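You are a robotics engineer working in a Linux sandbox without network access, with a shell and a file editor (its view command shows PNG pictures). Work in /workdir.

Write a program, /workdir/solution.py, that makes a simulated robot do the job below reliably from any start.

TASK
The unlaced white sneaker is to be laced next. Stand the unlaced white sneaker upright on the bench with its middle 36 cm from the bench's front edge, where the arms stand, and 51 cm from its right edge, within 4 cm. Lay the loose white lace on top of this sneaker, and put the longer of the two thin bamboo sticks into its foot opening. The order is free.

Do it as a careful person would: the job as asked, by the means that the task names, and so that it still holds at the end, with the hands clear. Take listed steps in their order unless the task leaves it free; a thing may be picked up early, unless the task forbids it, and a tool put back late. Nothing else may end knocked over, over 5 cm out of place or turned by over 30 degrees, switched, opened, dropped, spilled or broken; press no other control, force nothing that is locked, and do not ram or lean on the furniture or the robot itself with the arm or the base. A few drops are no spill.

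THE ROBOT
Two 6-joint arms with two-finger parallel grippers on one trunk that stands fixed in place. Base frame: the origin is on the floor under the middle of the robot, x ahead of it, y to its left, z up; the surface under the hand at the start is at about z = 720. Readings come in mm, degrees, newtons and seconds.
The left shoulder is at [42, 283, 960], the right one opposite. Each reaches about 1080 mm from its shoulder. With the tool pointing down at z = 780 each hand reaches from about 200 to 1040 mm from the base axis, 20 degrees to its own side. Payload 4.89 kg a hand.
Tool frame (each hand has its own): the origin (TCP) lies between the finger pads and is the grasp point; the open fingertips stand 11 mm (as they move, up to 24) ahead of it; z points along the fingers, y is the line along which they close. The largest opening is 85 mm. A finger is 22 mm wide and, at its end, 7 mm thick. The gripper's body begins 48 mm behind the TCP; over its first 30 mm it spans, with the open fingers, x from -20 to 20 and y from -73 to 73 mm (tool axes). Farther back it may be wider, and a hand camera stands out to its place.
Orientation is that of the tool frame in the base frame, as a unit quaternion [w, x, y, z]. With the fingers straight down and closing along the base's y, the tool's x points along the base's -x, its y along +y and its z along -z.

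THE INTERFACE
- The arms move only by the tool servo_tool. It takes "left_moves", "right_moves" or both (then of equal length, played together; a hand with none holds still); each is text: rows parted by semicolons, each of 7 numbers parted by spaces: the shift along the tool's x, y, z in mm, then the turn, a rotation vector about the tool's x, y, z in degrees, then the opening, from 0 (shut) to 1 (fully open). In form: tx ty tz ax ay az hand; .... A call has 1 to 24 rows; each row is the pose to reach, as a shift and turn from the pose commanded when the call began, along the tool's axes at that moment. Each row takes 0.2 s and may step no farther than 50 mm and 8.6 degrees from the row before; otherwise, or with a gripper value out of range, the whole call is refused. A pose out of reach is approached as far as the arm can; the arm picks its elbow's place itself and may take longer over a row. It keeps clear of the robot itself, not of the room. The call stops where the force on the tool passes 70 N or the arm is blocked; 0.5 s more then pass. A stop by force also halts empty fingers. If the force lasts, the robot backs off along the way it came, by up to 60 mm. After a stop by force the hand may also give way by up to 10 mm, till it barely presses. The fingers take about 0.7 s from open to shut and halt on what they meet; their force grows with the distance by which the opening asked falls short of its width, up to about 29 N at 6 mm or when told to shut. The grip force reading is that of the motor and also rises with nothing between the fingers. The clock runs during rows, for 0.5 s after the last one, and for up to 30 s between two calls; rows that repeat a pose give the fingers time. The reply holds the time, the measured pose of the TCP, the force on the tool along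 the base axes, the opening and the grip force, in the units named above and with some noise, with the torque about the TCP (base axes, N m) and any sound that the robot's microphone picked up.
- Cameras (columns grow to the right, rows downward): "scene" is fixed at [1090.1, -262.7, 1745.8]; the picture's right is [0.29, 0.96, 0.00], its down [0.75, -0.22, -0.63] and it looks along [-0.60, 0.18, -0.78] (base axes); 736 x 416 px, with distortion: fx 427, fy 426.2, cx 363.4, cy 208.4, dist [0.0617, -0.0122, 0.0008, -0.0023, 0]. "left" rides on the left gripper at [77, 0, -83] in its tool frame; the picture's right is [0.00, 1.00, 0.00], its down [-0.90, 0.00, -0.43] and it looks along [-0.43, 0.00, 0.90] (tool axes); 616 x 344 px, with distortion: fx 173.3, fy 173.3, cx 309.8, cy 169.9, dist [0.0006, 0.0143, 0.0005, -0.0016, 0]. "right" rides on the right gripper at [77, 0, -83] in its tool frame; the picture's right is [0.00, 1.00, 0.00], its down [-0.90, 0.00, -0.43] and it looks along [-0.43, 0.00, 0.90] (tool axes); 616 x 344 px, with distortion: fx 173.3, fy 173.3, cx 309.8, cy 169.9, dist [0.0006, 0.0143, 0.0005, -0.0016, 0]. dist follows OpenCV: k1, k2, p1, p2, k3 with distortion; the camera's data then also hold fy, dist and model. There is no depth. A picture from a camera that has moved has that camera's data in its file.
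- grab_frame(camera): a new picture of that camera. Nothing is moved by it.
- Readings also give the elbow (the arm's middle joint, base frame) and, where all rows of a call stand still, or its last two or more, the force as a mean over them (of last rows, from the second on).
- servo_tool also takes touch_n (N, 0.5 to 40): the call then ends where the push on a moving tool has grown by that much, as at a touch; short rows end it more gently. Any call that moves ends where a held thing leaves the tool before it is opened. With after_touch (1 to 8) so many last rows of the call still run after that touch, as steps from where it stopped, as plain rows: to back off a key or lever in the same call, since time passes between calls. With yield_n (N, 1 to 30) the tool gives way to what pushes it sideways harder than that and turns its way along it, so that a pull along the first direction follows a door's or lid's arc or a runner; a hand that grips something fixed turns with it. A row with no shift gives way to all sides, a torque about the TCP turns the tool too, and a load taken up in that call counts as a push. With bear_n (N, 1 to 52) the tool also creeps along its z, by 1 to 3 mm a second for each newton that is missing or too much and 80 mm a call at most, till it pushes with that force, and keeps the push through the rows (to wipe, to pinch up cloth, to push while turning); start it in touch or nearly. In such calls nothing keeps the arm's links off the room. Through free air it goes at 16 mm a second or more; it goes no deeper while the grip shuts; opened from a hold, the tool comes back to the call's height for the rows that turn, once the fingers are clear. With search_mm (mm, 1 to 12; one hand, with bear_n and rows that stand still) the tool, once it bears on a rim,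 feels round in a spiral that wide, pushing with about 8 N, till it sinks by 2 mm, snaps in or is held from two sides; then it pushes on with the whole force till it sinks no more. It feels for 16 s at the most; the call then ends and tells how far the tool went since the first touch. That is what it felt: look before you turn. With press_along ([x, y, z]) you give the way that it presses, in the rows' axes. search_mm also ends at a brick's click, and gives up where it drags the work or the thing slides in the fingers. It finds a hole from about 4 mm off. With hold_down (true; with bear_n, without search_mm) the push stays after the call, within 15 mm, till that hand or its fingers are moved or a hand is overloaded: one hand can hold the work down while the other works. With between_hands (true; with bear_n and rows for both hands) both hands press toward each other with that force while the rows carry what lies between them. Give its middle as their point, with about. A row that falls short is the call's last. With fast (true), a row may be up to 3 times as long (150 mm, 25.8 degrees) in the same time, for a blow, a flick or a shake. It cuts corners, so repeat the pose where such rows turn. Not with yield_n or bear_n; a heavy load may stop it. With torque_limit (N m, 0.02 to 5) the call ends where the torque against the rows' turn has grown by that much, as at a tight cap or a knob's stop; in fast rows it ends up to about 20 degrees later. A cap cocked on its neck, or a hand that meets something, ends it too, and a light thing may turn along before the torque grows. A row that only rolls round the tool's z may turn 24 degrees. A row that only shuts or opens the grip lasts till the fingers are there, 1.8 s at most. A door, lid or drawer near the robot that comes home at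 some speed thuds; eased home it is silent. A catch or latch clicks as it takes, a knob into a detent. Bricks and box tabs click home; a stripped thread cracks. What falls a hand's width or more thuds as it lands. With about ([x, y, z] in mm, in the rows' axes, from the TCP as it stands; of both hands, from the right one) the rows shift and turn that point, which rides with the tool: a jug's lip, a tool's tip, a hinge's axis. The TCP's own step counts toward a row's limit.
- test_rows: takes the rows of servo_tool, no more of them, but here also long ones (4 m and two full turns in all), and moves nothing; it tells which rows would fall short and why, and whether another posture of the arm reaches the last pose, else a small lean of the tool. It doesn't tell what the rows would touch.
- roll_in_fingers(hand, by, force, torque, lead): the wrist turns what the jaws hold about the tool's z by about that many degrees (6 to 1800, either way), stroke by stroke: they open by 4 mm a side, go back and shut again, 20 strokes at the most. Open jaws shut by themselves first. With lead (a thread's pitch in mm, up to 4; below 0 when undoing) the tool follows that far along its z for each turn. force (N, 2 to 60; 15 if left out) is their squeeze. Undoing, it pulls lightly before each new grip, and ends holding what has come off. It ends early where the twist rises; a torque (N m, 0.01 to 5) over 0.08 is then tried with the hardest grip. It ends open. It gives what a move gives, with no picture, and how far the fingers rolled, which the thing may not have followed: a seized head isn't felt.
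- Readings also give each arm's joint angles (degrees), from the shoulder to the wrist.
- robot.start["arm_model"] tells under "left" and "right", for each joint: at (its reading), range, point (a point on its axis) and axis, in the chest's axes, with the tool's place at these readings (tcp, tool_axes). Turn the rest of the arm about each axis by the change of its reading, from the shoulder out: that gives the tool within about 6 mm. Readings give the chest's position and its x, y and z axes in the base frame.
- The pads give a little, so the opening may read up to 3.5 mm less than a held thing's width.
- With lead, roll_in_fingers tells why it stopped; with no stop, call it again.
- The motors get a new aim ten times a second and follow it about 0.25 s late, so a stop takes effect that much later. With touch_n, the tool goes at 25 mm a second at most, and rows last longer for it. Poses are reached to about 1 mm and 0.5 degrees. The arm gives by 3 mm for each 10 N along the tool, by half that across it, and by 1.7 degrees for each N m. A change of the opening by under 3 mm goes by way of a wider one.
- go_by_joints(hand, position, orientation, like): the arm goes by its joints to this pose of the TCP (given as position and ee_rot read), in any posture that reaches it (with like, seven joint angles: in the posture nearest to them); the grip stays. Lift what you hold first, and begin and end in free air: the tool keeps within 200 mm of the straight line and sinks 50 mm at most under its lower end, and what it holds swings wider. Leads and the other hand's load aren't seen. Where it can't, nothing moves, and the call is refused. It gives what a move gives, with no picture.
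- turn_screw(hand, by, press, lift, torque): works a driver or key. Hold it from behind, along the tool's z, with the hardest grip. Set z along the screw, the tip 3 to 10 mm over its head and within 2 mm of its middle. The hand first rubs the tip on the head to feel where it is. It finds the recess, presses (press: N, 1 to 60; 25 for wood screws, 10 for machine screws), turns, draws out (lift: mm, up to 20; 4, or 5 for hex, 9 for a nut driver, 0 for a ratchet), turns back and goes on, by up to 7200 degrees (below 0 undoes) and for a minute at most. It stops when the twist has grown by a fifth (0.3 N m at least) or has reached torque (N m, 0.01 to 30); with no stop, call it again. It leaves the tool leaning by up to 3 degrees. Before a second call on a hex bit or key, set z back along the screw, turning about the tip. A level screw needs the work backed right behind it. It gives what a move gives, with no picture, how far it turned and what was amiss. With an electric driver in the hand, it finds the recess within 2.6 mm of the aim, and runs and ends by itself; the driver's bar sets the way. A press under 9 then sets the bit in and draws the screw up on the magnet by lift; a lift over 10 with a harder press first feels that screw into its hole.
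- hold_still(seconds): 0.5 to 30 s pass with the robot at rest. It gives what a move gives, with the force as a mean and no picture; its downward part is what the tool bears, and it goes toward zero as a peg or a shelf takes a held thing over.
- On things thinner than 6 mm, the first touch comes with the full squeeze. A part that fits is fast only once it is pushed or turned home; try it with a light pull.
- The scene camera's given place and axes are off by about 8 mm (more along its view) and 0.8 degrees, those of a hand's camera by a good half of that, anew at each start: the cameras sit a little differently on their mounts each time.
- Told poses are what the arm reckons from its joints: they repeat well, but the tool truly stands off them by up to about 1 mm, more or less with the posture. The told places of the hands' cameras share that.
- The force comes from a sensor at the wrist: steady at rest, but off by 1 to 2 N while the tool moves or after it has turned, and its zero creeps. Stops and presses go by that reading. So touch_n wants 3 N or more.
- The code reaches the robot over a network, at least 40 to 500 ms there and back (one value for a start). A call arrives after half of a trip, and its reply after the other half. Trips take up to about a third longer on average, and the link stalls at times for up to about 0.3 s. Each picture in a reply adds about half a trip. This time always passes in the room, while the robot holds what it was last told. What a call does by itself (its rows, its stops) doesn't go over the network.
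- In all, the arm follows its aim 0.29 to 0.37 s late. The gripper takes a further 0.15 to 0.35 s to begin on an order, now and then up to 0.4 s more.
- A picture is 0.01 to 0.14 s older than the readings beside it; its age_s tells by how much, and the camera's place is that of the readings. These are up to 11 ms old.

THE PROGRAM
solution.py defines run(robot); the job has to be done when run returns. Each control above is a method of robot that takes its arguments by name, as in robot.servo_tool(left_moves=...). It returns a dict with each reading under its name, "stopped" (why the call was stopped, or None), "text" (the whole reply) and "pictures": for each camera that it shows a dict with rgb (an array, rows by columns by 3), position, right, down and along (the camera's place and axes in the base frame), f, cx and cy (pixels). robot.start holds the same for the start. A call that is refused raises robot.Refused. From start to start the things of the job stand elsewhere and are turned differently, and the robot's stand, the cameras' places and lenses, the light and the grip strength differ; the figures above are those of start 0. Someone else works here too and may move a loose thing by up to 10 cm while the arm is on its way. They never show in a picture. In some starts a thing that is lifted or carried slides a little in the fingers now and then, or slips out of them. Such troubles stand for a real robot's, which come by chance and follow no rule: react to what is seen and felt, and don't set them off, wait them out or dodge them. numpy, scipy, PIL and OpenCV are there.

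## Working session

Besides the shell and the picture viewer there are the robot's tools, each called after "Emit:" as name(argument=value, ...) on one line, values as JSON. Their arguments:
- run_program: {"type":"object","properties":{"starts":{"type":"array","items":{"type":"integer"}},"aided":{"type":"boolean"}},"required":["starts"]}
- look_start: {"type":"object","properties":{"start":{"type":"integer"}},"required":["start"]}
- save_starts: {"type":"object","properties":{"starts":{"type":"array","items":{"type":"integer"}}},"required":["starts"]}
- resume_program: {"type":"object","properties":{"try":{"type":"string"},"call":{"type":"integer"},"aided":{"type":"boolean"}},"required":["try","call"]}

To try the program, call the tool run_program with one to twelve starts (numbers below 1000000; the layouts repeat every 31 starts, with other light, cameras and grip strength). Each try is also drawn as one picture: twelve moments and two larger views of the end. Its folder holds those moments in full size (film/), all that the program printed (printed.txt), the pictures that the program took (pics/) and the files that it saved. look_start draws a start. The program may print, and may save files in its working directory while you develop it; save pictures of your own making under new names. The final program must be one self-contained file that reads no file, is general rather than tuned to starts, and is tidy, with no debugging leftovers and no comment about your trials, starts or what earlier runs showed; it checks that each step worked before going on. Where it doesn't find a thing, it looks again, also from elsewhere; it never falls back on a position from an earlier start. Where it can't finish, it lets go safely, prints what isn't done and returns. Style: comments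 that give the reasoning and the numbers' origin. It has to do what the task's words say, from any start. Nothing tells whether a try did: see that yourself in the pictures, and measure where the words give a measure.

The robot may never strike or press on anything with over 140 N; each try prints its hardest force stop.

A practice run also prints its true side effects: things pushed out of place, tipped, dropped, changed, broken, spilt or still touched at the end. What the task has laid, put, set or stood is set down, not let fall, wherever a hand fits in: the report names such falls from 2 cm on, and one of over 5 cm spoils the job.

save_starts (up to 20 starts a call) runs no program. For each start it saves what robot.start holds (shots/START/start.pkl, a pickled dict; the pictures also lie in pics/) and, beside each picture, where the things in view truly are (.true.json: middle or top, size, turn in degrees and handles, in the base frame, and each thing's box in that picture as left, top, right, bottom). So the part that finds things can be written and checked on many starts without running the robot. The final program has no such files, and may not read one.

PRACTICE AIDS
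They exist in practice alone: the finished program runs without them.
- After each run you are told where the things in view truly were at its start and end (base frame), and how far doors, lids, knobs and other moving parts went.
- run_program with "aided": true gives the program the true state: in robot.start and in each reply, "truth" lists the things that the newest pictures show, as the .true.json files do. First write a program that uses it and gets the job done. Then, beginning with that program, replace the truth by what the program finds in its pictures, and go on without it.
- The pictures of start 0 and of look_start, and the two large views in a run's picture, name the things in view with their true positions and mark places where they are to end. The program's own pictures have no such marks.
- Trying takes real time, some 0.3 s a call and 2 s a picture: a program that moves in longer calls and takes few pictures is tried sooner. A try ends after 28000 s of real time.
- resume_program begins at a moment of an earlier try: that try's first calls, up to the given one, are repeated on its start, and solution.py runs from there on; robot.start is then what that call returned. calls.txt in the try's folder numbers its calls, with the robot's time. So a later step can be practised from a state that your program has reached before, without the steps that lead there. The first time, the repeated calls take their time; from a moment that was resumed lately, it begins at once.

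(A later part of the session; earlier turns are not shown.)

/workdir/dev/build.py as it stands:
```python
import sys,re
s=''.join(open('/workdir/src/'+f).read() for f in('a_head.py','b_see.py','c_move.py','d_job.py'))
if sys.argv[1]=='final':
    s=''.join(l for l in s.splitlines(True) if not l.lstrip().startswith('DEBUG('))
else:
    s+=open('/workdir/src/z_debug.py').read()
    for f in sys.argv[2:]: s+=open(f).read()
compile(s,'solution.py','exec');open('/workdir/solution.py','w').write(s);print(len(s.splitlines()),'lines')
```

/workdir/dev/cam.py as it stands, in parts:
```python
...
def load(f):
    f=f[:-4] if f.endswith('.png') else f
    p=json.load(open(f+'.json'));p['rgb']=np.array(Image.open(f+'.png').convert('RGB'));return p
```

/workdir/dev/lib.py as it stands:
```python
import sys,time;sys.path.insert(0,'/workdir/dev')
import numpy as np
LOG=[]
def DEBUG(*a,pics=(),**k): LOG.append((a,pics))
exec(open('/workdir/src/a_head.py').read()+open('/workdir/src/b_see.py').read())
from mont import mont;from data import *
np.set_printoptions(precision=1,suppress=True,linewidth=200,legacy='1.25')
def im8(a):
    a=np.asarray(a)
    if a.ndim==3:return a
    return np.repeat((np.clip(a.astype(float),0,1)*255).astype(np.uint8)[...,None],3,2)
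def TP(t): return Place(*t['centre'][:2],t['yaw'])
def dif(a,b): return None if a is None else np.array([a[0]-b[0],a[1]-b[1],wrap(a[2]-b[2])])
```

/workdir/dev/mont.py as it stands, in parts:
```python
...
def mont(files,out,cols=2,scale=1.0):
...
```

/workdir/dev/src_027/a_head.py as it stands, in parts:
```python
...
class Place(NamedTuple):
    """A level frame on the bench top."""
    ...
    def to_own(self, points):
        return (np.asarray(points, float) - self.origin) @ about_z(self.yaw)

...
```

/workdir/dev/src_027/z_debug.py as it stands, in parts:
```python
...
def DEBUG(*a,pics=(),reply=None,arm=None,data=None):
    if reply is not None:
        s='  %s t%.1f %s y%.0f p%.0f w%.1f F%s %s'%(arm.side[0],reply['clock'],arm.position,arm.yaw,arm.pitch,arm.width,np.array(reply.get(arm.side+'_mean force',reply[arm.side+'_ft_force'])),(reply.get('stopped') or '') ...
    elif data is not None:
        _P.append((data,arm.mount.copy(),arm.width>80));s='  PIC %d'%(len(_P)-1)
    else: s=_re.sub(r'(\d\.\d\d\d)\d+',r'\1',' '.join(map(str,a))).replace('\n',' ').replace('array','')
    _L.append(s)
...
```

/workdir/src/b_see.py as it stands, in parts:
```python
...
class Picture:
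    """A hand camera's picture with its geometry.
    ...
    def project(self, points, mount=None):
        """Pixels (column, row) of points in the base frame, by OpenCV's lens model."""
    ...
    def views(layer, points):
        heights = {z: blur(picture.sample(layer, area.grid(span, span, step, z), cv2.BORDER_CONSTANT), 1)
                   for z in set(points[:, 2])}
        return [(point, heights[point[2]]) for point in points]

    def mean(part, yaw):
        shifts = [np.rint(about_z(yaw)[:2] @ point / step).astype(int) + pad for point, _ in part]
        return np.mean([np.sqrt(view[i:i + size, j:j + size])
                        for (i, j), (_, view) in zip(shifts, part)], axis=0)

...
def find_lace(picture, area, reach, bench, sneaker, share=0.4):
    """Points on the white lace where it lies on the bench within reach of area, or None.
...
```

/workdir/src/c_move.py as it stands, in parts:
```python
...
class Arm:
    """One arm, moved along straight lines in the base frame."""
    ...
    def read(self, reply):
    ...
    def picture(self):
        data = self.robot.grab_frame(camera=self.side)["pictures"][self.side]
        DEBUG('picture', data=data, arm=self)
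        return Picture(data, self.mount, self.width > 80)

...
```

```bash
cd /workdir && cat > /tmp/t.py <<'E'
import glob,re,numpy as np
pat=re.compile(r'^  ([lr]) t([\d.]+) \[(.*?)\] y(\S+) p(\S+) w(\S+) F\[(.*?)\] ?(.*)')
from collections import Counter
out=[]
for f in sorted(glob.glob('runs/02[5-8]_*/log.txt')):
    R=[pat.match(l) for l in open(f)];R=[(np.array(m[3].split(),float),float(m[6]),np.array(m[7].split(),float),m[8]) for m in R if m]
    i=1
    while i<len(R):
        if 'as much as' in R[i][3]:
            j=i
            while j<len(R) and 'as much as' in R[j][3]: j+=1
            pr=[round(float(np.linalg.norm(R[k][0]-R[k-1][0])),1) for k in range(i,min(j+1,len(R)))]
            out.append((round(R[i][1]),f[5:-8],pr,round(R[j-1][0][2]-720,1),round(R[j-1][2][2],1)))
            i=j
        else:i+=1
def kind(w): return 'open' if w>80 else 'sneaker' if w>60 else 'pinch' if 18<w<25 else 'stick' if w<5 else 'lace'
print(Counter(kind(o[0]) for o in out))
for k in('open','stick'):
    for o in out:
        if kind(o[0])==k:print(k,o)
for k in('sneaker','pinch','lace'):
    print(k,[o[2][:-1] for o in out if kind(o[0])==k and len(o[2])>3])
    print(k,sorted(o[3] for o in out if kind(o[0])==k))
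E
python3 /tmp/t.py | sed 's/np.float64//g' | cut -c1-1200
```

```text
Counter({'pinch': 55, 'lace': 39, 'open': 5, 'sneaker': 4, 'stick': 4})
open (85, '025_start2', [74.0, 0.4], (65.0), (-0.2))
open (85, '025_start5', [46.9, 0.9, 0.6, 100.2], (90.9), (0.2))
open (85, '026_start65', [53.2, 8.3, 2.8, 6.5, 3.4, 0.8], (65.5), (0.1))
open (85, '027_start102', [51.3, 0.1, 102.5], (87.7), (-0.4))
open (85, '027_start109', [42.7, 1.2, 0.8, 1.0, 1.6, 0.9, 0.7, 99.7], (90.7), (-0.7))
stick (4, '025_start35', [9.1, 1.3, 0.7], (134.8), (0.0))
stick (4, '027_start105', [9.4, 0.4, 0.0], (135.5), (0.6))
stick (4, '027_start126', [9.6, 0.5], (135.2), (-0.4))
stick (4, '027_start94', [10.7, 0.8], (135.3), (0.1))
sneaker [[17.3, 1.5, 0.2], [18.2, 4.0, 0.9, 0.1]]
sneaker [(78.3), (81.7), (85.0), (99.6)]
pinch [[8.0, 1.3, 0.2]]
pinch [(23.2), (23.2), (23.3), (23.3), (23.3), (23.6), (23.7), (23.7), (23.8), (23.8), (23.8), (23.8), (23.9), (23.9), (23.9), (23.9), (23.9), (23.9), (24.0), (24.0), (24.0), (24.0), (24.0), (24.0), (24.0), (24.0), (24.0), (24.1), (24.1), (24.1), (24.1), (24.1), (24.1), (24.2), (24.2), (24.2), (24.2), (24.2), (24.2), (24.2), (24.2), (24.2), (24.2), (24.3), (24.3), (24.3), (24.4), (24.4), (24.5), (24.5), (24.6), (24.6), (24.8), (24.9), (25.0)]
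lace [[29.9, 0.8, 0.3], [28.5, 0.8, 0.3], [30.7, 1.0, 0.1], [30.4, 0.9, 0.2]]
lace [(99.1), (99.3), (99.3), (99.4), (99.5), (99.5), (99.5), (99.6), (99.7), (99.7), (99.8), (99.8), (99.8), (99.9), (99.9), (100.0), (100.1), (100.1), (100.2), (100.2), (100.3), (100.3), (100.5), (100.7), (100.8), (100.8), (100.9), (101.1), (101.1), (101.2), (101.2), (101.3), (101.6), (101.7), (101.8), (101.9), (102.0), (102.2), (104.0)]
```

```bash
cd /workdir && cat > dev/x_gl.py <<'E'
def _before(robot):
    f=Arm.feel
    def feel(self,position,touch_n,step,point=np.zeros(3)):
        r=f(self,position,touch_n,step,point)
        if touch_n==8: DEBUG('ATGRIP',*self.position,self.yaw);self.picture()
        return r
    Arm.feel=feel
E
python3 dev/build.py dev dev/x_gl.py && timeout 500 python3 dev/mock.py 0 | tail -3
```

```text
1167 lines
```

```bash
cd /workdir && cat dev/mock.py; cat dev/sum.py; cat dev/margins.py
```

```text
"""Kinematic stand-in that replays recorded pictures, to shake out exceptions."""
import sys,pickle,runpy,os,random,numpy as np
from scipy.spatial.transform import Rotation as Rot
D=[d[0] for d in pickle.load(open('/workdir/runs/009_start4/views.pkl','rb'))]
POOL=[[0,1,2,3,4,5,6],[11,12,13,14],[16,17,18,19],[22,25,26,27]]
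class Mock:
    class Refused(Exception):pass
    def __init__(s,seed,p):
        s.rnd=random.Random(seed);s.pf=p;s.state=0;s.t=0;s.held=None
        s.P={'left':np.array([526,192,1052.]),'right':np.array([510,-232,1143.])};s.R={k:np.diag([-1.,1,-1]) for k in s.P};s.W={k:85.3 for k in s.P};s.start=s.rep()
    def rep(s,stop=None):
        r={'clock':s.t,'stopped':stop}
        for k in s.P:r.update({k+'_position':list(s.P[k]),k+'_ee_rot':list(np.roll(Rot.from_matrix(s.R[k]).as_quat(),1)),k+'_gripper_width':s.W[k],k+'_ft_force':[0,0,0]})
        return r
    def test_rows(s,left_moves=None,right_moves=None):
        return {'text':'would fall short' if s.rnd.random()<s.pf else 'every row is in reach'}
    def hold_still(s,seconds):return s.rep()
    def grab_frame(s,camera):
        c=s.P[camera]+s.R[camera]@[77,0,-83];d=dict(min((D[i] for i in POOL[s.state]),key=lambda d:np.linalg.norm(d['position']-c)))
        if s.rnd.random()<s.pf:d['rgb']=s.rnd.choice([d['rgb']*0+60,d['rgb'][::-1,::-1],s.rnd.choice(D)['rgb']])
        return {'pictures':{camera:d}}
    def servo_tool(s,left_moves=None,right_moves=None,touch_n=None):
        k='left' if left_moves else 'right';rows=np.array([[float(v) for v in r.split()] for r in (left_moves or right_moves).split(';')])
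        d=np.diff(np.vstack([np.zeros(7),rows]),axis=0)
        assert len(rows)<=24 and np.isfinite(rows).all() and 0<=rows[-1,6]<=1
        assert np.linalg.norm(d[:,:3],axis=1).max()<=50,d
        if np.linalg.norm(d[:,3:6],axis=1).max()>8.6:print('rotvec step',np.linalg.norm(d[:,3:6],axis=1).max())
        if s.rnd.random()<s.pf/20:raise s.Refused('mock')
        stop=None;r=rows[-1];s.t+=.2*len(rows)+.8
        if s.rnd.random()<s.pf/2:r=s.rnd.choice(rows);stop='mock stop'
        s.P[k]=s.P[k]+s.R[k]@r[:3];s.R[k]=s.R[k]@Rot.from_rotvec(r[3:6],degrees=True).as_matrix()
        if touch_n and s.W[k]<30 and s.P[k][2]<744:s.P[k][2]=744;stop='touch'
        if r[6]>0 and not .75<r[6]<.8:
            if s.held:s.state=max(s.state,s.held);s.held=None
            s.W[k]=85.3*r[6]
        elif s.W[k]>0 and not s.held:
            s.held=1 if s.P[k][2]>765 else 2 if 18<s.W[k]<25 else 3;s.W[k]=[0,74,3.5,8][s.held]
        elif s.held and s.rnd.random()<s.pf:s.held=None;s.W[k]=85*r[6];stop='the held thing left the tool'
        return s.rep(stop)
def one(seed):
    os.makedirs('/tmp/mock%d'%seed,exist_ok=True);os.chdir('/tmp/mock%d'%seed)
    m=Mock(seed,[0,.05,.1,.2][min(seed,1+seed%3)]);runpy.run_path('/workdir/solution.py')['run'](m)
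if __name__=='__main__':
    for i in range(int(sys.argv[1])):one(i)
import sys,glob,re
for d in sorted(glob.glob('/workdir/runs/%s_*'%sys.argv[1]),key=lambda d:int(d.split('start')[1])):
    o=[];arm=None;held=None
    for l in open(d+'/log.txt'):
        m=re.match(r'  ([lr]) t([\d.]+) \[(.*?)\] y(\S+) p(\S+) w(\S+) F\[(.*?)\] (.*)',l)
        if m:
            if m[1]!=arm and float(m[2])>9:arm=m[1];o.append(arm.upper())
            w=float(m[6])
            if held and 60<w<held-1:o.append('slid%.0f'%w)
            held=w if 68<w<78 and float(m[3].split()[2])>770 else None
            if 'left the tool' in m[8]:o.append('SLIP@%s'%m[2])
            elif 'as was asked' in m[8]:o.append('t%d'%(float(m[3].split()[2])-720))
            elif m[8].strip():o.append('STOP(%s)'%m[8][15:80])
        elif l.startswith('STATE'):o.append('|'+''.join(k for k,w in(('S','sneaker isn'),('K','stick isn'),('C','lace isn')) if w in l))
        elif l.startswith('ON'):o.append('on'+l[3:-1].replace(' ',''))
        elif l.startswith('GRIP'):o.append('g%.0f/%.0f'%tuple(map(float,l.split()[-2:])))
        elif 'None' in l and l[0].isupper():o.append(l.split()[0]+'None')
    print(d.split('start')[1],' '.join(o))
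"""How near the detectors' thresholds the readings came."""
import sys,glob,re,numpy as np,collections
M=collections.defaultdict(list)
for run in sys.argv[1:]:
  for d in glob.glob('/workdir/runs/%s_*'%run):
    n=d.split('/')[-1].replace('start','');t=open(d+'/log.txt').read();head=t.split('STATE')[0]
    M['bench tries'].append((head.count('BENCH'),n))
    M['first cand'].append((float(re.search(r'cand .*\) (\S+)',head)[1]),n))
    M['first pics'].append((head.count('PIC'),n))
    M['bare'].append((max(eval(re.findall(r'BARE (.*)',head)[-1])),n))
    for m in re.finditer(r'mount \[(.*?)\] (\S+)',t):M['mount rms'].append((float(m[2]),n));M['mount shift'].append((round(np.linalg.norm(np.array(m[1].split(),float)[3:6]),1),n))
    for seg in t.split('STATE')[1:]:
        if 'GRIP' not in seg: continue
        seg=seg[:seg.rindex('GRIP')]
        M['pics to grip'].append((seg.count('PIC'),n))
        for m in re.finditer(r'\nlace (\S+) (\S+)',seg):M['lace thick'].append((float(m[1]),n));M['lace area'].append((float(m[2]),n))
        for m in re.finditer(r'\nline \[\[(.*?)\]\s+\[(.*?)\]\] (\S+) (\S+)',seg):
            M['line'].append((round(float(m[3])+float(m[4]),2),n));M['len'].append((round(np.linalg.norm(np.array(m[1].split(),float)-np.array(m[2].split(),float))),n))
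for k,v in M.items():v.sort();print(k,*['%g(%s)'%x for x in v[:3]],'..',v[len(v)//2][0],'..',*['%g(%s)'%x for x in v[-3:]])
```

```bash
cd /workdir && timeout 560 python3 dev/mock.py 1 | tail -3; grep -E "HEEL|UNDER" /tmp/mock0/log.txt
```

```text
Done: the sneaker stands at its place, with the stick in it and the lace on top.
rounds 4
HEEL [-1.014, 0.454]
UNDER 5 5
```

Emit:
run_program(starts=[155,156,157,158,160,161,164,166,168,171,172,174])

```text
start 155: the program ran to its end; ended at 179 s after 97 calls; force stops 0; side effects: none; picture: runs/029_start155/film.png
truly, at the start (base frame, mm): unlaced white sneaker middle [317.0, 56.0, 773.0], turned -42.0 degrees; workbench top [535.0, -20.0, 720.0], turned -90.0 degrees; white lace middle [351.0, -257.0, 727.0]; bamboo lacing stick middle [570.0, 125.0, 722.0], turned 65.0 degrees; shoe cleaner spray trigger middle [509.0, -531.0, 900.0], turned to -0.0 degrees (shut 0.0, open 20.0); brown dusting brush middle [705.0, -385.0, 737.0], turned -2.0 degrees; pale buffing brush middle [645.0, -510.0, 737.0], turned -95.0 degrees; lid of the black polish middle [815.0, -450.0, 735.0], turned -90.0 degrees; black polishing brush middle [720.0, -515.0, 737.0], turned -86.0 degrees; sponge middle [550.0, -450.0, 736.0]; tin of black polish middle [815.0, -450.0, 730.0], turned -90.0 degrees; shoe cleaner spray middle [520.0, -560.0, 832.0], turned -70.0 degrees; lid of the clear polish middle [810.0, -560.0, 735.0], turned -90.0 degrees; tin of clear polish middle [810.0, -560.0, 730.0], turned -90.0 degrees; white sneaker middle [691.0, 245.0, 773.0], turned -54.0 degrees; cream polishing rag middle [722.0, -133.0, 726.0], its own corners [[643.0, -107.0, 723.0], [645.0, -108.0, 729.0], [794.0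, -97.0, 729.0], [792.0, -94.0, 723.0]], 55% lying open
truly, at the end (base frame, mm): unlaced white sneaker middle [538.0, -125.0, 773.0], turned 90.0 degrees; workbench top [535.0, -20.0, 720.0], turned -90.0 degrees; white lace middle [543.0, -100.0, 803.0]; bamboo lacing stick middle [540.0, -199.0, 792.0], turned 90.0 degrees; cream polishing rag middle [722.0, -133.0, 726.0], its own corners [[643.0, -107.0, 723.0], [645.0, -108.0, 729.0], [794.0, -97.0, 729.0], [792.0, -94.0, 723.0]], 55% lying open; black canvas shoe middle [757.0, -32.0, 764.0], turned 169.0 degrees; shoe cleaner spray trigger middle [509.0, -531.0, 900.0], turned to -0.0 degrees (shut 0.0, open 20.0)
truly, parts that move: shoe cleaner spray trigger turns from 0 (shut) to 20 (open) degrees: -0 at the start, -0 to -0 on the way, -0 at the end
Done: the sneaker stands at its place, with the stick in it and the lace on top.
rounds 4

start 156: the program ran to its end; ended at 303 s after 150 calls; force stops 0; side effects: none; picture: runs/029_start156/film.png
truly, at the start (base frame, mm): unlaced white sneaker middle [288.0, 253.0, 773.0], turned 47.0 degrees; workbench top [485.0, 30.0, 720.0], turned -90.0 degrees; white lace middle [301.0, -207.0, 727.0]; bamboo lacing stick middle [520.0, 175.0, 722.0], turned 65.0 degrees; striped lace middle [629.0, 347.0, 750.0]; white sneaker middle [641.0, 295.0, 773.0], turned -54.0 degrees; cream polishing rag middle [672.0, -83.0, 726.0], its own corners [[593.0, -57.0, 723.0], [595.0, -58.0, 729.0], [744.0, -46.0, 729.0], [742.0, -44.0, 723.0]], 55% lying open; black canvas shoe middle [707.0, 19.0, 764.0], turned 169.0 degrees
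truly, at the end (base frame, mm): unlaced white sneaker middle [475.0, -58.0, 773.0], turned 90.0 degrees; workbench top [485.0, 30.0, 720.0], turned -90.0 degrees; white lace middle [472.0, -24.0, 805.0]; bamboo lacing stick middle [478.0, -128.0, 791.0], turned 91.0 degrees; cream polishing rag middle [672.0, -83.0, 726.0], its own corners [[593.0, -57.0, 723.0], [595.0, -58.0, 729.0], [744.0, -46.0, 729.0], [742.0, -44.0, 723.0]], 55% lying open; black canvas shoe middle [707.0, 19.0, 764.0], turned 169.0 degrees
truly, parts that move: shoe cleaner spray trigger turns from 0 (shut) to 20 (open) degrees: -0 at the start, -0 to -0 on the way, -0 at the end
Done: the sneaker stands at its place, with the stick in it and the lace on top.
rounds 6

start 157: the program ran to its end; ended at 204 s after 98 calls; force stops 0; side effects: none; picture: runs/029_start157/film.png
truly, at the start (base frame, mm): unlaced white sneaker middle [329.0, 18.0, 773.0], turned -43.0 degrees; workbench top [535.0, -20.0, 720.0], turned -90.0 degrees; white lace middle [351.0, -257.0, 727.0]; bamboo lacing stick middle [570.0, 125.0, 722.0], turned 65.0 degrees; white sneaker middle [691.0, 245.0, 773.0], turned -54.0 degrees; striped lace middle [679.0, 297.0, 750.0]; shoe cleaner spray trigger middle [510.0, -531.0, 900.0], turned to -0.0 degrees (shut 0.0, open 20.0); black canvas shoe middle [818.0, 60.0, 764.0], turned -6.0 degrees; black canvas shoe middle [757.0, -31.0, 764.0], turned 169.0 degrees; blue palm brush middle [849.0, 232.0, 735.0], turned -65.0 degrees; black lace middle [881.0, 161.0, 742.0]; black lace middle [886.0, 176.0, 730.0]
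truly, at the end (base frame, mm): unlaced white sneaker middle [524.0, -119.0, 773.0], turned 90.0 degrees; workbench top [535.0, -20.0, 720.0], turned -90.0 degrees; white lace middle [530.0, -96.0, 805.0]; bamboo lacing stick middle [525.0, -192.0, 792.0], turned 91.0 degrees; cream polishing rag middle [722.0, -133.0, 726.0], its own corners [[643.0, -107.0, 723.0], [645.0, -108.0, 729.0], [794.0, -96.0, 729.0], [792.0, -94.0, 723.0]], 55% lying open; black canvas shoe middle [757.0, -31.0, 764.0], turned 169.0 degrees; shoe cleaner spray trigger middle [510.0, -531.0, 900.0], turned to -0.0 degrees (shut 0.0, open 20.0)
truly, parts that move: shoe cleaner spray trigger turns from 0 (shut) to 20 (open) degrees: -0 at the start, -0 to -0 on the way, -0 at the end
Done: the sneaker stands at its place, with the stick in it and the lace on top.
rounds 4

start 158: the program ran to its end; ended at 179 s after 105 calls; force stops 0; side effects: none; picture: runs/029_start158/film.png
truly, at the start (base frame, mm): unlaced white sneaker middle [326.0, 32.0, 773.0], turned 91.0 degrees; workbench top [485.0, -70.0, 720.0], turned -90.0 degrees; white lace middle [301.0, -307.0, 727.0]; bamboo lacing stick middle [520.0, 75.0, 722.0], turned 65.0 degrees; shoe cleaner spray trigger middle [460.0, -581.0, 900.0], turned to -0.0 degrees (shut 0.0, open 20.0); striped lace middle [629.0, 247.0, 750.0]; white sneaker middle [641.0, 195.0, 773.0], turned -54.0 degrees; brown dusting brush middle [655.0, -435.0, 737.0], turned -2.0 degrees; sponge middle [500.0, -500.0, 736.0]; shoe cleaner spray middle [470.0, -610.0, 832.0], turned -70.0 degrees; pale buffing brush middle [595.0, -560.0, 737.0], turned -95.0 degrees; cream polishing rag middle [672.0, -183.0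, 726.0], its own corners [[593.0, -157.0, 723.0], [595.0, -158.0, 729.0], [744.0, -146.0, 729.0], [742.0, -144.0, 723.0]], 55% lying open; black polishing brush middle [670.0, -565.0, 737.0], turned -86.0 degrees
truly, at the end (base frame, mm): unlaced white sneaker middle [495.0, -171.0, 773.0], turned 91.0 degrees; workbench top [485.0, -70.0, 720.0], turned -90.0 degrees; white lace middle [491.0, -151.0, 805.0]; bamboo lacing stick middle [497.0, -244.0, 792.0], turned 91.0 degrees; cream polishing rag middle [672.0, -183.0, 726.0], its own corners [[593.0, -157.0, 723.0], [595.0, -158.0, 729.0], [744.0, -146.0, 729.0], [742.0, -144.0, 723.0]], 55% lying open; black canvas shoe middle [707.0, -81.0, 764.0], turned 169.0 degrees; shoe cleaner spray trigger middle [460.0, -581.0, 900.0], turned to -0.0 degrees (shut 0.0, open 20.0)
truly, parts that move: shoe cleaner spray trigger turns from 0 (shut) to 20 (open) degrees: -0 at the start, -0 to -0 on the way, -0 at the end
Done: the sneaker stands at its place, with the stick in it and the lace on top.
rounds 4

start 160: the program ran to its end; ended at 184 s after 98 calls; force stops 0; side effects: none; picture: runs/029_start160/film.png
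truly, at the start (base frame, mm): unlaced white sneaker middle [335.0, 14.0, 773.0], turned -87.0 degrees; workbench top [485.0, -20.0, 720.0], turned -90.0 degrees; white lace middle [301.0, -257.0, 727.0]; bamboo lacing stick middle [520.0, 125.0, 722.0], turned 65.0 degrees; white sneaker middle [641.0, 245.0, 773.0], turned -54.0 degrees; striped lace middle [629.0, 297.0, 750.0]; shoe cleaner spray trigger middle [459.0, -531.0, 900.0], turned to -0.0 degrees (shut 0.0, open 20.0); black canvas shoe middle [768.0, 60.0, 764.0], turned -6.0 degrees; black canvas shoe middle [707.0, -32.0, 764.0], turned 169.0 degrees
truly, at the end (base frame, mm): unlaced white sneaker middle [483.0, -118.0, 773.0], turned 89.0 degrees; workbench top [485.0, -20.0, 720.0], turned -90.0 degrees; white lace middle [488.0, -95.0, 803.0]; bamboo lacing stick middle [484.0, -192.0, 792.0], turned 90.0 degrees; cream polishing rag middle [672.0, -133.0, 726.0], its own corners [[593.0, -107.0, 723.0], [595.0, -108.0, 729.0], [744.0, -97.0, 729.0], [742.0, -94.0, 723.0]], 55% lying open; black canvas shoe middle [707.0, -32.0, 764.0], turned 169.0 degrees; shoe cleaner spray trigger middle [459.0, -531.0, 900.0], turned to -0.0 degrees (shut 0.0, open 20.0)
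truly, parts that move: shoe cleaner spray trigger turns from 0 (shut) to 20 (open) degrees: -0 at the start, -0 to -0 on the way, -0 at the end
Done: the sneaker stands at its place, with the stick in it and the lace on top.
rounds 4

start 161: the program ran to its end; ended at 182 s after 101 calls; force stops 0; side effects: none; picture: runs/029_start161/film.png
truly, at the start (base frame, mm): unlaced white sneaker middle [427.0, 23.0, 773.0], turned 90.0 degrees; workbench top [485.0, -20.0, 720.0], turned -90.0 degrees; white lace middle [301.0, -257.0, 727.0]; bamboo lacing stick middle [520.0, 125.0, 722.0], turned 65.0 degrees; shoe cleaner spray trigger middle [459.0, -531.0, 900.0], turned to -0.0 degrees (shut 0.0, open 20.0); white sneaker middle [641.0, 245.0, 773.0], turned -54.0 degrees; striped lace middle [629.0, 297.0, 750.0]; brown dusting brush middle [655.0, -385.0, 737.0], turned -2.0 degrees; sponge middle [500.0, -450.0, 736.0]; cream polishing rag middle [672.0, -133.0, 726.0], its own corners [[593.0, -107.0, 723.0], [595.0, -108.0, 729.0], [744.0, -97.0, 729.0], [742.0, -94.0, 723.0]], 55% lying open; black canvas shoe middle [768.0, 60.0, 764.0], turned -6.0 degrees; black canvas shoe middle [707.0, -32.0, 764.0], turned 169.0 degrees; shoe cleaner spray middle [470.0, -560.0, 832.0], turned -70.0 degrees
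truly, at the end (base frame, mm): unlaced white sneaker middle [482.0, -125.0, 773.0], turned 89.0 degrees; workbench top [485.0, -20.0, 720.0], turned -90.0 degrees; white lace middle [484.0, -99.0, 803.0]; bamboo lacing stick middle [479.0, -179.0, 785.0], turned 90.0 degrees; cream polishing rag middle [672.0, -133.0, 726.0], its own corners [[593.0, -107.0, 723.0], [595.0, -108.0, 729.0], [744.0, -97.0, 729.0], [742.0, -94.0, 723.0]], 55% lying open; black canvas shoe middle [707.0, -32.0, 764.0], turned 169.0 degrees; shoe cleaner spray trigger middle [459.0, -531.0, 900.0], turned to -0.0 degrees (shut 0.0, open 20.0)
truly, parts that move: shoe cleaner spray trigger turns from 0 (shut) to 20 (open) degrees: -0 at the start, -0 to -0 on the way, -0 at the end
Done: the sneaker stands at its place, with the stick in it and the lace on top.
rounds 4

start 164: the program ran to its end; ended at 272 s after 121 calls; force stops 0; side effects: none; picture: runs/029_start164/film.png
truly, at the start (base frame, mm): unlaced white sneaker middle [344.0, 171.0, 773.0], turned 137.0 degrees; workbench top [535.0, -20.0, 720.0], turned -90.0 degrees; white lace middle [351.0, -257.0, 727.0]; bamboo lacing stick middle [570.0, 125.0, 722.0], turned 65.0 degrees; striped lace middle [679.0, 297.0, 750.0]; white sneaker middle [691.0, 245.0, 773.0], turned -54.0 degrees; shoe cleaner spray trigger middle [509.0, -531.0, 900.0], turned to -0.0 degrees (shut 0.0, open 20.0); beige skate shoe middle [950.0, 425.0, 867.0], turned 19.0 degrees
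truly, at the end (base frame, mm): unlaced white sneaker middle [520.0, -114.0, 773.0], turned 90.0 degrees; workbench top [535.0, -20.0, 720.0], turned -90.0 degrees; white lace middle [524.0, -86.0, 803.0]; bamboo lacing stick middle [524.0, -187.0, 792.0], turned 91.0 degrees; cream polishing rag middle [722.0, -133.0, 726.0], its own corners [[643.0, -107.0, 723.0], [645.0, -108.0, 729.0], [794.0, -97.0, 729.0], [792.0, -94.0, 723.0]], 55% lying open; black canvas shoe middle [757.0, -32.0, 764.0], turned 169.0 degrees; shoe cleaner spray trigger middle [509.0, -531.0, 900.0], turned to -0.0 degrees (shut 0.0, open 20.0)
truly, parts that move: shoe cleaner spray trigger turns from 0 (shut) to 20 (open) degrees: -0 at the start, -0 to -0 on the way, -0 at the end
Done: the sneaker stands at its place, with the stick in it and the lace on top.
rounds 5

start 166: the program ran to its end; ended at 185 s after 99 calls; force stops 0; side effects: none; picture: runs/029_start166/film.png
truly, at the start (base frame, mm): unlaced white sneaker middle [318.0, 111.0, 773.0], turned 87.0 degrees; workbench top [485.0, -20.0, 720.0], turned -90.0 degrees; white lace middle [301.0, -257.0, 727.0]; bamboo lacing stick middle [520.0, 125.0, 722.0], turned 65.0 degrees; cream polishing rag middle [672.0, -133.0, 726.0], its own corners [[593.0, -107.0, 723.0], [595.0, -108.0, 729.0], [744.0, -97.0, 729.0], [742.0, -94.0, 723.0]], 55% lying open; white sneaker middle [641.0, 245.0, 773.0], turned -54.0 degrees; black canvas shoe middle [707.0, -32.0, 764.0], turned 169.0 degrees; striped lace middle [629.0, 297.0, 750.0]; brown dusting brush middle [655.0, -385.0, 737.0], turned -2.0 degrees; shoe cleaner spray trigger middle [459.0, -531.0, 900.0], turned to -0.0 degrees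 (shut 0.0, open 20.0); sponge middle [500.0, -450.0, 736.0]; black canvas shoe middle [768.0, 60.0, 764.0], turned -6.0 degrees; blue palm brush middle [799.0, 232.0, 735.0], turned -65.0 degrees; black lace middle [831.0, 161.0, 742.0]
truly, at the end (base frame, mm): unlaced white sneaker middle [479.0, -117.0, 773.0], turned 91.0 degrees; workbench top [485.0, -20.0, 720.0], turned -90.0 degrees; white lace middle [482.0, -92.0, 801.0]; bamboo lacing stick middle [481.0, -190.0, 792.0], turned 91.0 degrees; cream polishing rag middle [672.0, -133.0, 726.0], its own corners [[593.0, -107.0, 723.0], [595.0, -108.0, 729.0], [744.0, -97.0, 729.0], [742.0, -94.0, 723.0]], 55% lying open; black canvas shoe middle [707.0, -32.0, 764.0], turned 169.0 degrees; shoe cleaner spray trigger middle [459.0, -531.0, 900.0], turned to -0.0 degrees (shut 0.0, open 20.0)
truly, parts that move: shoe cleaner spray trigger turns from 0 (shut) to 20 (open) degrees: -0 at the start, -0 to -0 on the way, -0 at the end
Done: the sneaker stands at its place, with the stick in it and the lace on top.
rounds 4

start 168: the program ran to its end; ended at 196 s after 100 calls; force stops 0; side effects: none; picture: runs/029_start168/film.png
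truly, at the start (base frame, mm): unlaced white sneaker middle [242.0, 34.0, 773.0], turned 87.0 degrees; workbench top [535.0, -20.0, 720.0], turned -90.0 degrees; white lace middle [351.0, -257.0, 727.0]; bamboo lacing stick middle [570.0, 125.0, 722.0], turned 65.0 degrees; shoe cleaner spray trigger middle [509.0, -531.0, 900.0], turned to -0.0 degrees (shut 0.0, open 20.0); white sneaker middle [691.0, 245.0, 773.0], turned -54.0 degrees; striped lace middle [679.0, 297.0, 750.0]; blue palm brush middle [849.0, 232.0, 735.0], turned -65.0 degrees; sponge middle [550.0, -450.0, 736.0]; shoe cleaner spray middle [520.0, -560.0, 832.0], turned -70.0 degrees; black canvas shoe middle [818.0, 60.0, 764.0], turned -6.0 degrees; black lace middle [881.0, 161.0, 742.0]; beige skate shoe middle [950.0, 425.0, 867.0], turned 19.0 degrees; black lace middle [887.0, 176.0, 730.0]; orange-heeled running shoe middle [991.0, 338.0, 849.0], turned 11.0 degrees; short bamboo stick middle [907.0, 230.0, 722.0], turned 84.0 degrees
truly, at the end (base frame, mm): unlaced white sneaker middle [530.0, -114.0, 773.0], turned 90.0 degrees; workbench top [535.0, -20.0, 720.0], turned -90.0 degrees; white lace middle [535.0, -89.0, 802.0]; bamboo lacing stick middle [532.0, -187.0, 792.0], turned 91.0 degrees; cream polishing rag middle [722.0, -133.0, 726.0], its own corners [[643.0, -107.0, 723.0], [645.0, -108.0, 729.0], [794.0, -97.0, 729.0], [792.0, -94.0, 723.0]], 55% lying open; black canvas shoe middle [757.0, -32.0, 764.0], turned 169.0 degrees; shoe cleaner spray trigger middle [509.0, -531.0, 900.0], turned to -0.0 degrees (shut 0.0, open 20.0)
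truly, parts that move: shoe cleaner spray trigger turns from 0 (shut) to 20 (open) degrees: -0 at the start, -0 to -0 on the way, -0 at the end
Done: the sneaker stands at its place, with the stick in it and the lace on top.
rounds 4

start 171: the program ran to its end; ended at 242 s after 130 calls; force stops 0; side effects: none; picture: runs/029_start171/film.png
truly, at the start (base frame, mm): unlaced white sneaker middle [378.0, 158.0, 773.0], turned 130.0 degrees; workbench top [535.0, 30.0, 720.0], turned -90.0 degrees; white lace middle [351.0, -207.0, 727.0]; bamboo lacing stick middle [570.0, 175.0, 722.0], turned 65.0 degrees; striped lace middle [679.0, 347.0, 750.0]; white sneaker middle [691.0, 295.0, 773.0], turned -54.0 degrees; shoe cleaner spray trigger middle [510.0, -481.0, 900.0], turned to -0.0 degrees (shut 0.0, open 20.0); blue palm brush middle [849.0, 282.0, 735.0], turned -65.0 degrees
truly, at the end (base frame, mm): unlaced white sneaker middle [526.0, -66.0, 773.0], turned 90.0 degrees; workbench top [535.0, 30.0, 720.0], turned -90.0 degrees; white lace middle [531.0, -43.0, 803.0]; bamboo lacing stick middle [527.0, -141.0, 793.0], turned 90.0 degrees; cream polishing rag middle [722.0, -83.0, 726.0], its own corners [[643.0, -57.0, 723.0], [645.0, -58.0, 729.0], [794.0, -46.0, 729.0], [792.0, -44.0, 723.0]], 55% lying open; black canvas shoe middle [757.0, 19.0, 764.0], turned 169.0 degrees; shoe cleaner spray trigger middle [510.0, -481.0, 900.0], turned to -0.0 degrees (shut 0.0, open 20.0)
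truly, parts that move: shoe cleaner spray trigger turns from 0 (shut) to 20 (open) degrees: -0 at the start, -0 to -0 on the way, -0 at the end
Done: the sneaker stands at its place, with the stick in it and the lace on top.
rounds 5

start 172: the program ran to its end; ended at 193 s after 101 calls; force stops 0; side effects: none; picture: runs/029_start172/film.png
truly, at the start (base frame, mm): unlaced white sneaker middle [336.0, 35.0, 773.0], turned 179.0 degrees; workbench top [535.0, -70.0, 720.0], turned -90.0 degrees; white lace middle [351.0, -307.0, 727.0]; bamboo lacing stick middle [570.0, 75.0, 722.0], turned 65.0 degrees; shoe cleaner spray trigger middle [509.0, -581.0, 900.0], turned to -0.0 degrees (shut 0.0, open 20.0); white sneaker middle [691.0, 195.0, 773.0], turned -54.0 degrees; striped lace middle [679.0, 247.0, 750.0]; sponge middle [550.0, -500.0, 736.0]
truly, at the end (base frame, mm): unlaced white sneaker middle [537.0, -165.0, 773.0], turned 90.0 degrees; workbench top [535.0, -70.0, 720.0], turned -90.0 degrees; white lace middle [536.0, -145.0, 802.0]; bamboo lacing stick middle [535.0, -225.0, 787.0], turned 91.0 degrees; cream polishing rag middle [722.0, -183.0, 726.0], its own corners [[643.0, -157.0, 723.0], [645.0, -158.0, 729.0], [794.0, -147.0, 729.0], [792.0, -144.0, 723.0]], 55% lying open; black canvas shoe middle [757.0, -82.0, 764.0], turned 169.0 degrees; shoe cleaner spray trigger middle [509.0, -581.0, 900.0], turned to -0.0 degrees (shut 0.0, open 20.0)
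truly, parts that move: shoe cleaner spray trigger turns from 0 (shut) to 20 (open) degrees: -0 at the start, -0 to -0 on the way, -0 at the end
Done: the sneaker stands at its place, with the stick in it and the lace on top.
rounds 4

start 174: the program ran to its end; ended at 202 s after 107 calls; force stops 0; side effects: none; picture: runs/029_start174/film.png
truly, at the start (base frame, mm): unlaced white sneaker middle [311.0, 166.0, 773.0], turned -166.0 degrees; workbench top [485.0, -20.0, 720.0], turned -90.0 degrees; white lace middle [301.0, -258.0, 727.0]; bamboo lacing stick middle [520.0, 125.0, 722.0], turned 65.0 degrees; striped lace middle [629.0, 297.0, 750.0]; white sneaker middle [641.0, 245.0, 773.0], turned -54.0 degrees; beige skate shoe middle [900.0, 425.0, 867.0], turned 19.0 degrees; orange-heeled running shoe middle [941.0, 338.0, 849.0], turned 11.0 degrees; blue palm brush middle [799.0, 232.0, 735.0], turned -65.0 degrees; cream polishing rag middle [672.0, -133.0, 726.0], its own corners [[593.0, -107.0, 723.0], [595.0, -109.0, 729.0], [744.0, -97.0, 729.0], [742.0, -94.0, 723.0]], 55% lying open; brown dusting brush middle [655.0, -385.0, 737.0], turned -2.0 degrees; beige skate shoe middle [880.0, 457.0, 777.0], turned 13.0 degrees; black lace middle [831.0, 161.0, 742.0]; black canvas shoe middle [707.0, -32.0, 764.0], turned 169.0 degrees; shoe cleaner spray trigger middle [459.0, -531.0, 900.0], turned to -0.0 degrees (shut 0.0, open 20.0); orange-heeled running shoe middle [905.0, 372.0, 771.0], turned 7.0 degrees
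truly, at the end (base frame, mm): unlaced white sneaker middle [483.0, -120.0, 773.0], turned 90.0 degrees; workbench top [485.0, -20.0, 720.0], turned -90.0 degrees; white lace middle [487.0, -95.0, 803.0]; bamboo lacing stick middle [484.0, -192.0, 792.0], turned 91.0 degrees; cream polishing rag middle [672.0, -133.0, 726.0], its own corners [[593.0, -107.0, 723.0], [595.0, -109.0, 729.0], [744.0, -97.0, 729.0], [742.0, -94.0, 723.0]], 55% lying open; black canvas shoe middle [707.0, -32.0, 764.0], turned 169.0 degrees; shoe cleaner spray trigger middle [459.0, -531.0, 900.0], turned to -0.0 degrees (shut 0.0, open 20.0)
truly, parts that move: shoe cleaner spray trigger turns from 0 (shut) to 20 (open) degrees: -0 at the start, -0 to -0 on the way, -0 at the end
Done: the sneaker stands at its place, with the stick in it and the lace on top.
rounds 4
```

```bash
cd /workdir && python3 dev/sum.py 029; grep -hE "^(HEEL|UNDER)" runs/029_*/log.txt | tr '\n' ' '; echo; python3 dev/margins.py 029; cat dev/ends.py; python3 dev/ends.py 029; cp /tmp/a.png /tmp/b.png
cat > /tmp/t.py <<'E'
exec(open('/workdir/dev/lib.py').read())
import pickle,re,glob
ims=[]
for d in sorted(glob.glob('runs/029_*')):
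    V=pickle.load(open(d+'/views.pkl','rb'));L=open(d+'/log.txt').read().split('\n')
    B=eval('Place'+[l for l in L if l.startswith('BENCH')][-1].split('Place')[-1])
    for i,l in enumerate(L):
        if l.startswith('ATGRIP'):
            k=int(L[i+1].split()[1]);x,y,z,yaw=map(float,l.split()[1:])
            G=eval([l for l in L[:i] if l.startswith('STATE')][-1][6:].split(') [')[0]+')')
            p=Picture(*V[k]);F=Place(x,y,yaw);pts=find_lace(p,F,150,B,G,0.1)
            print(d,LOG[-1][0],None if pts is None else (F.to_own(pts).mean(0)[:2],F.to_own(pts).min(0)[:2],F.to_own(pts).max(0)[:2]))
            im=V[k][0]['rgb'].copy()
            if pts is not None:
                for u,v in p.project(pts).round().astype(int): im[v,u]=(255,0,0)
            ims.append(im[:,130:490])
mont(ims,'/tmp/a.png',5,1.0)
E
python3 /tmp/t.py
```

```text
155 R |SKC on[0.021,0.025] |KC g65/0 g65/0 t23 t23 on[0.020,0.027] |C g-30/0 g-30/0 t100 t100 on[0.324,0.201] |
156 R L |SKC slid66 SLIP@54.2 on[0.023,0.031] |SKC slid66 SLIP@88.0 on[0.030,0.030] |SKC R on[0.020,0.019] |KC g66/0 g66/0 t24 t24 on[0.018,0.019] on[0.019,0.044] |C g-30/0 g-30/0 t101 t101 on[0.200,0.118] on[0.212,0.142] |
157 R |SKC on[0.023,0.028] |KC g65/0 g65/0 t23 t23 on[0.020,0.021] |C g-30/0 g-30/0 t102 t101 t101 on[0.267,0.155] |
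158 R |SKC on[0.023,0.024] |KC g65/0 g65/0 t24 t24 on[0.024,0.025] |C g-30/15 g-30/15 t104 t103 on[0.365,0.238] |
160 R |SKC on[0.024,0.032] |KC g66/0 g65/0 t25 t25 on[0.027,0.027] |C g-30/0 g-30/0 t101 t101 on[0.307,0.212] |
161 R |SKC on[0.032,0.027] |KC g66/0 g66/0 t23 t23 on[0.022,0.022] |C g-30/0 g-30/0 t101 t101 on[0.223,0.184] |
164 R L |SKC t108 t107 on[0.045,0.022] |SKC R on[0.030,0.020] |KC g66/0 g66/0 t24 t24 on[0.020,0.032] |C g-30/0 g-30/0 t99 t99 on[0.380,0.200] |
166 R |SKC on[0.030,0.023] |KC g65/0 g65/0 t24 t24 on[0.025,0.029] |C g-30/0 g-30/0 t100 t100 on[0.353,0.197] |
168 R |SKC on[0.025,0.017] |KC g65/0 g65/0 t24 t24 on[0.020,0.025] |C g-30/0 g-30/0 t100 t99 on[0.313,0.183] |
171 R |SKC MEASURENone L on[0.023,0.026] |SKC R on[0.019,0.026] |KC g65/0 g65/0 t23 t23 on[0.017,0.026] |C g-30/0 g-30/0 t101 t101 on[0.206,0.141] |
172 R |SKC on[0.022,0.018] |KC g65/0 g65/0 t23 t23 on[0.021,0.018] |C g-30/0 g-30/0 t102 t102 on[0.308,0.119] |
174 R L |SKC R on[0.021,0.029] |KC g66/0 g65/0 t24 t24 on[0.021,0.030] |C g-30/0 g-30/0 t101 t101 on[0.322,0.188] |
HEEL [0.596, 0.603] UNDER 5 5 HEEL [0.538, 0.579] UNDER 4 5 HEEL [0.542, 0.560] UNDER 5 5 HEEL [0.578, 0.604] UNDER 5 5 HEEL [0.573, 0.624] UNDER 5 5 HEEL [0.573, 0.674] UNDER 5 5 HEEL [0.565, 0.478] UNDER 5 5 HEEL [0.566, 0.601] UNDER 5 5 HEEL [0.488, 0.543] UNDER 5 5 HEEL [0.557, 0.605] UNDER 5 5 HEEL [0.566, 0.674] UNDER 5 5 HEEL [0.532, 0.574] UNDER 5 5 
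bench tries 1(029_155) 1(029_156) 1(029_157) .. 1 .. 1(029_171) 1(029_172) 1(029_174)
first cand 0.647(029_161) 0.755(029_158) 0.757(029_155) .. 0.783 .. 0.822(029_168) 0.83(029_174) 0.863(029_164)
first pics 5(029_155) 5(029_156) 5(029_157) .. 5 .. 5(029_171) 5(029_172) 5(029_174)
bare 0.018(029_157) 0.023(029_155) 0.024(029_174) .. 0.032 .. 0.038(029_172) 0.042(029_164) 0.043(029_171)
mount rms 0.404(029_157) 0.409(029_160) 0.44(029_171) .. 0.562 .. 0.747(029_156) 0.764(029_161) 0.9(029_171)
mount shift 2.4(029_164) 2.5(029_168) 3.7(029_166) .. 5.7 .. 10(029_155) 12.2(029_164) 14.1(029_156)
pics to grip 3(029_155) 3(029_155) 3(029_156) .. 3 .. 3(029_172) 3(029_174) 3(029_174)
line 0.22(029_158) 0.22(029_168) 0.24(029_157) .. 0.29 .. 0.35(029_160) 0.35(029_174) 0.37(029_171)
len 132(029_156) 146(029_164) 164(029_160) .. 173 .. 177(029_160) 177(029_164) 184(029_160)
lace thick 0.39(029_158) 0.405(029_156) 0.42(029_155) .. 0.446 .. 0.471(029_174) 0.476(029_160) 0.479(029_155)
lace area 2728(029_158) 3204(029_174) 3232(029_156) .. 3688.0 .. 4056(029_161) 4140(029_172) 4148(029_155)
import sys;sys.path.insert(0,'/workdir/dev')
from lib import *
import pickle,glob,re
from PIL import Image,ImageDraw
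V=[]
for d in sorted(glob.glob('/workdir/runs/%s_*'%sys.argv[1]),key=lambda d:int(d.split('start')[1])):
    fs=[f for f in sorted(glob.glob(d+'/pics/*.png')) if 'scene' not in f][-3:-1]
    for f in fs:
        im=Image.open(f).convert('RGB').crop((198,10,418,200)).resize((308,266),Image.LANCZOS);ImageDraw.Draw(im).text((3,3),d.split('_')[-1],fill=(255,255,0));V.append(np.array(im))
mont(V,'/tmp/a.png',6,1)
runs/029_start155 ('lace', 0.26883188, 2328.0) (array([-0.4, -0.2]), array([-66., -30.]), array([48., 34.]))
runs/029_start156 ('lace', 0.26639047, 2332.0) (array([-3.6, -1.5]), array([-70., -32.]), array([46., 28.]))
runs/029_start157 ('lace', 0.28374925, 2524.0) (array([0.3, 0. ]), array([-66., -32.]), array([50., 32.]))
runs/029_start158 ('lace', 0.29786572, 2212.0) (array([-6.8,  2.6]), array([-68., -30.]), array([46., 34.]))
runs/029_start160 ('lace', 0.28078473, 2452.0) (array([-1.3, -1.1]), array([-68., -32.]), array([48., 32.]))
runs/029_start161 ('lace', 0.24126928, 1960.0) (array([0.3, 1.6]), array([-64., -28.]), array([48., 34.]))
runs/029_start164 ('lace', 0.2782498, 2432.0) (array([-1.2, -1.3]), array([-68., -30.]), array([50., 28.]))
runs/029_start166 ('lace', 0.2514921, 2320.0) (array([ 0.2, -0.4]), array([-66., -30.]), array([48., 32.]))
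runs/029_start168 ('lace', 0.29041356, 2496.0) (array([ 0.4, -1.8]), array([-66., -32.]), array([50., 30.]))
runs/029_start171 ('lace', 0.30977944, 2600.0) (array([-0.8, -1.2]), array([-68., -32.]), array([50., 32.]))
runs/029_start172 ('lace', 0.25703853, 2348.0) (array([ 0.7, -1.3]), array([-66., -32.]), array([52., 26.]))
runs/029_start174 ('lace', 0.2698973, 2364.0) (array([-0.5, -0.7]), array([-68., -32.]), array([46., 34.]))
```

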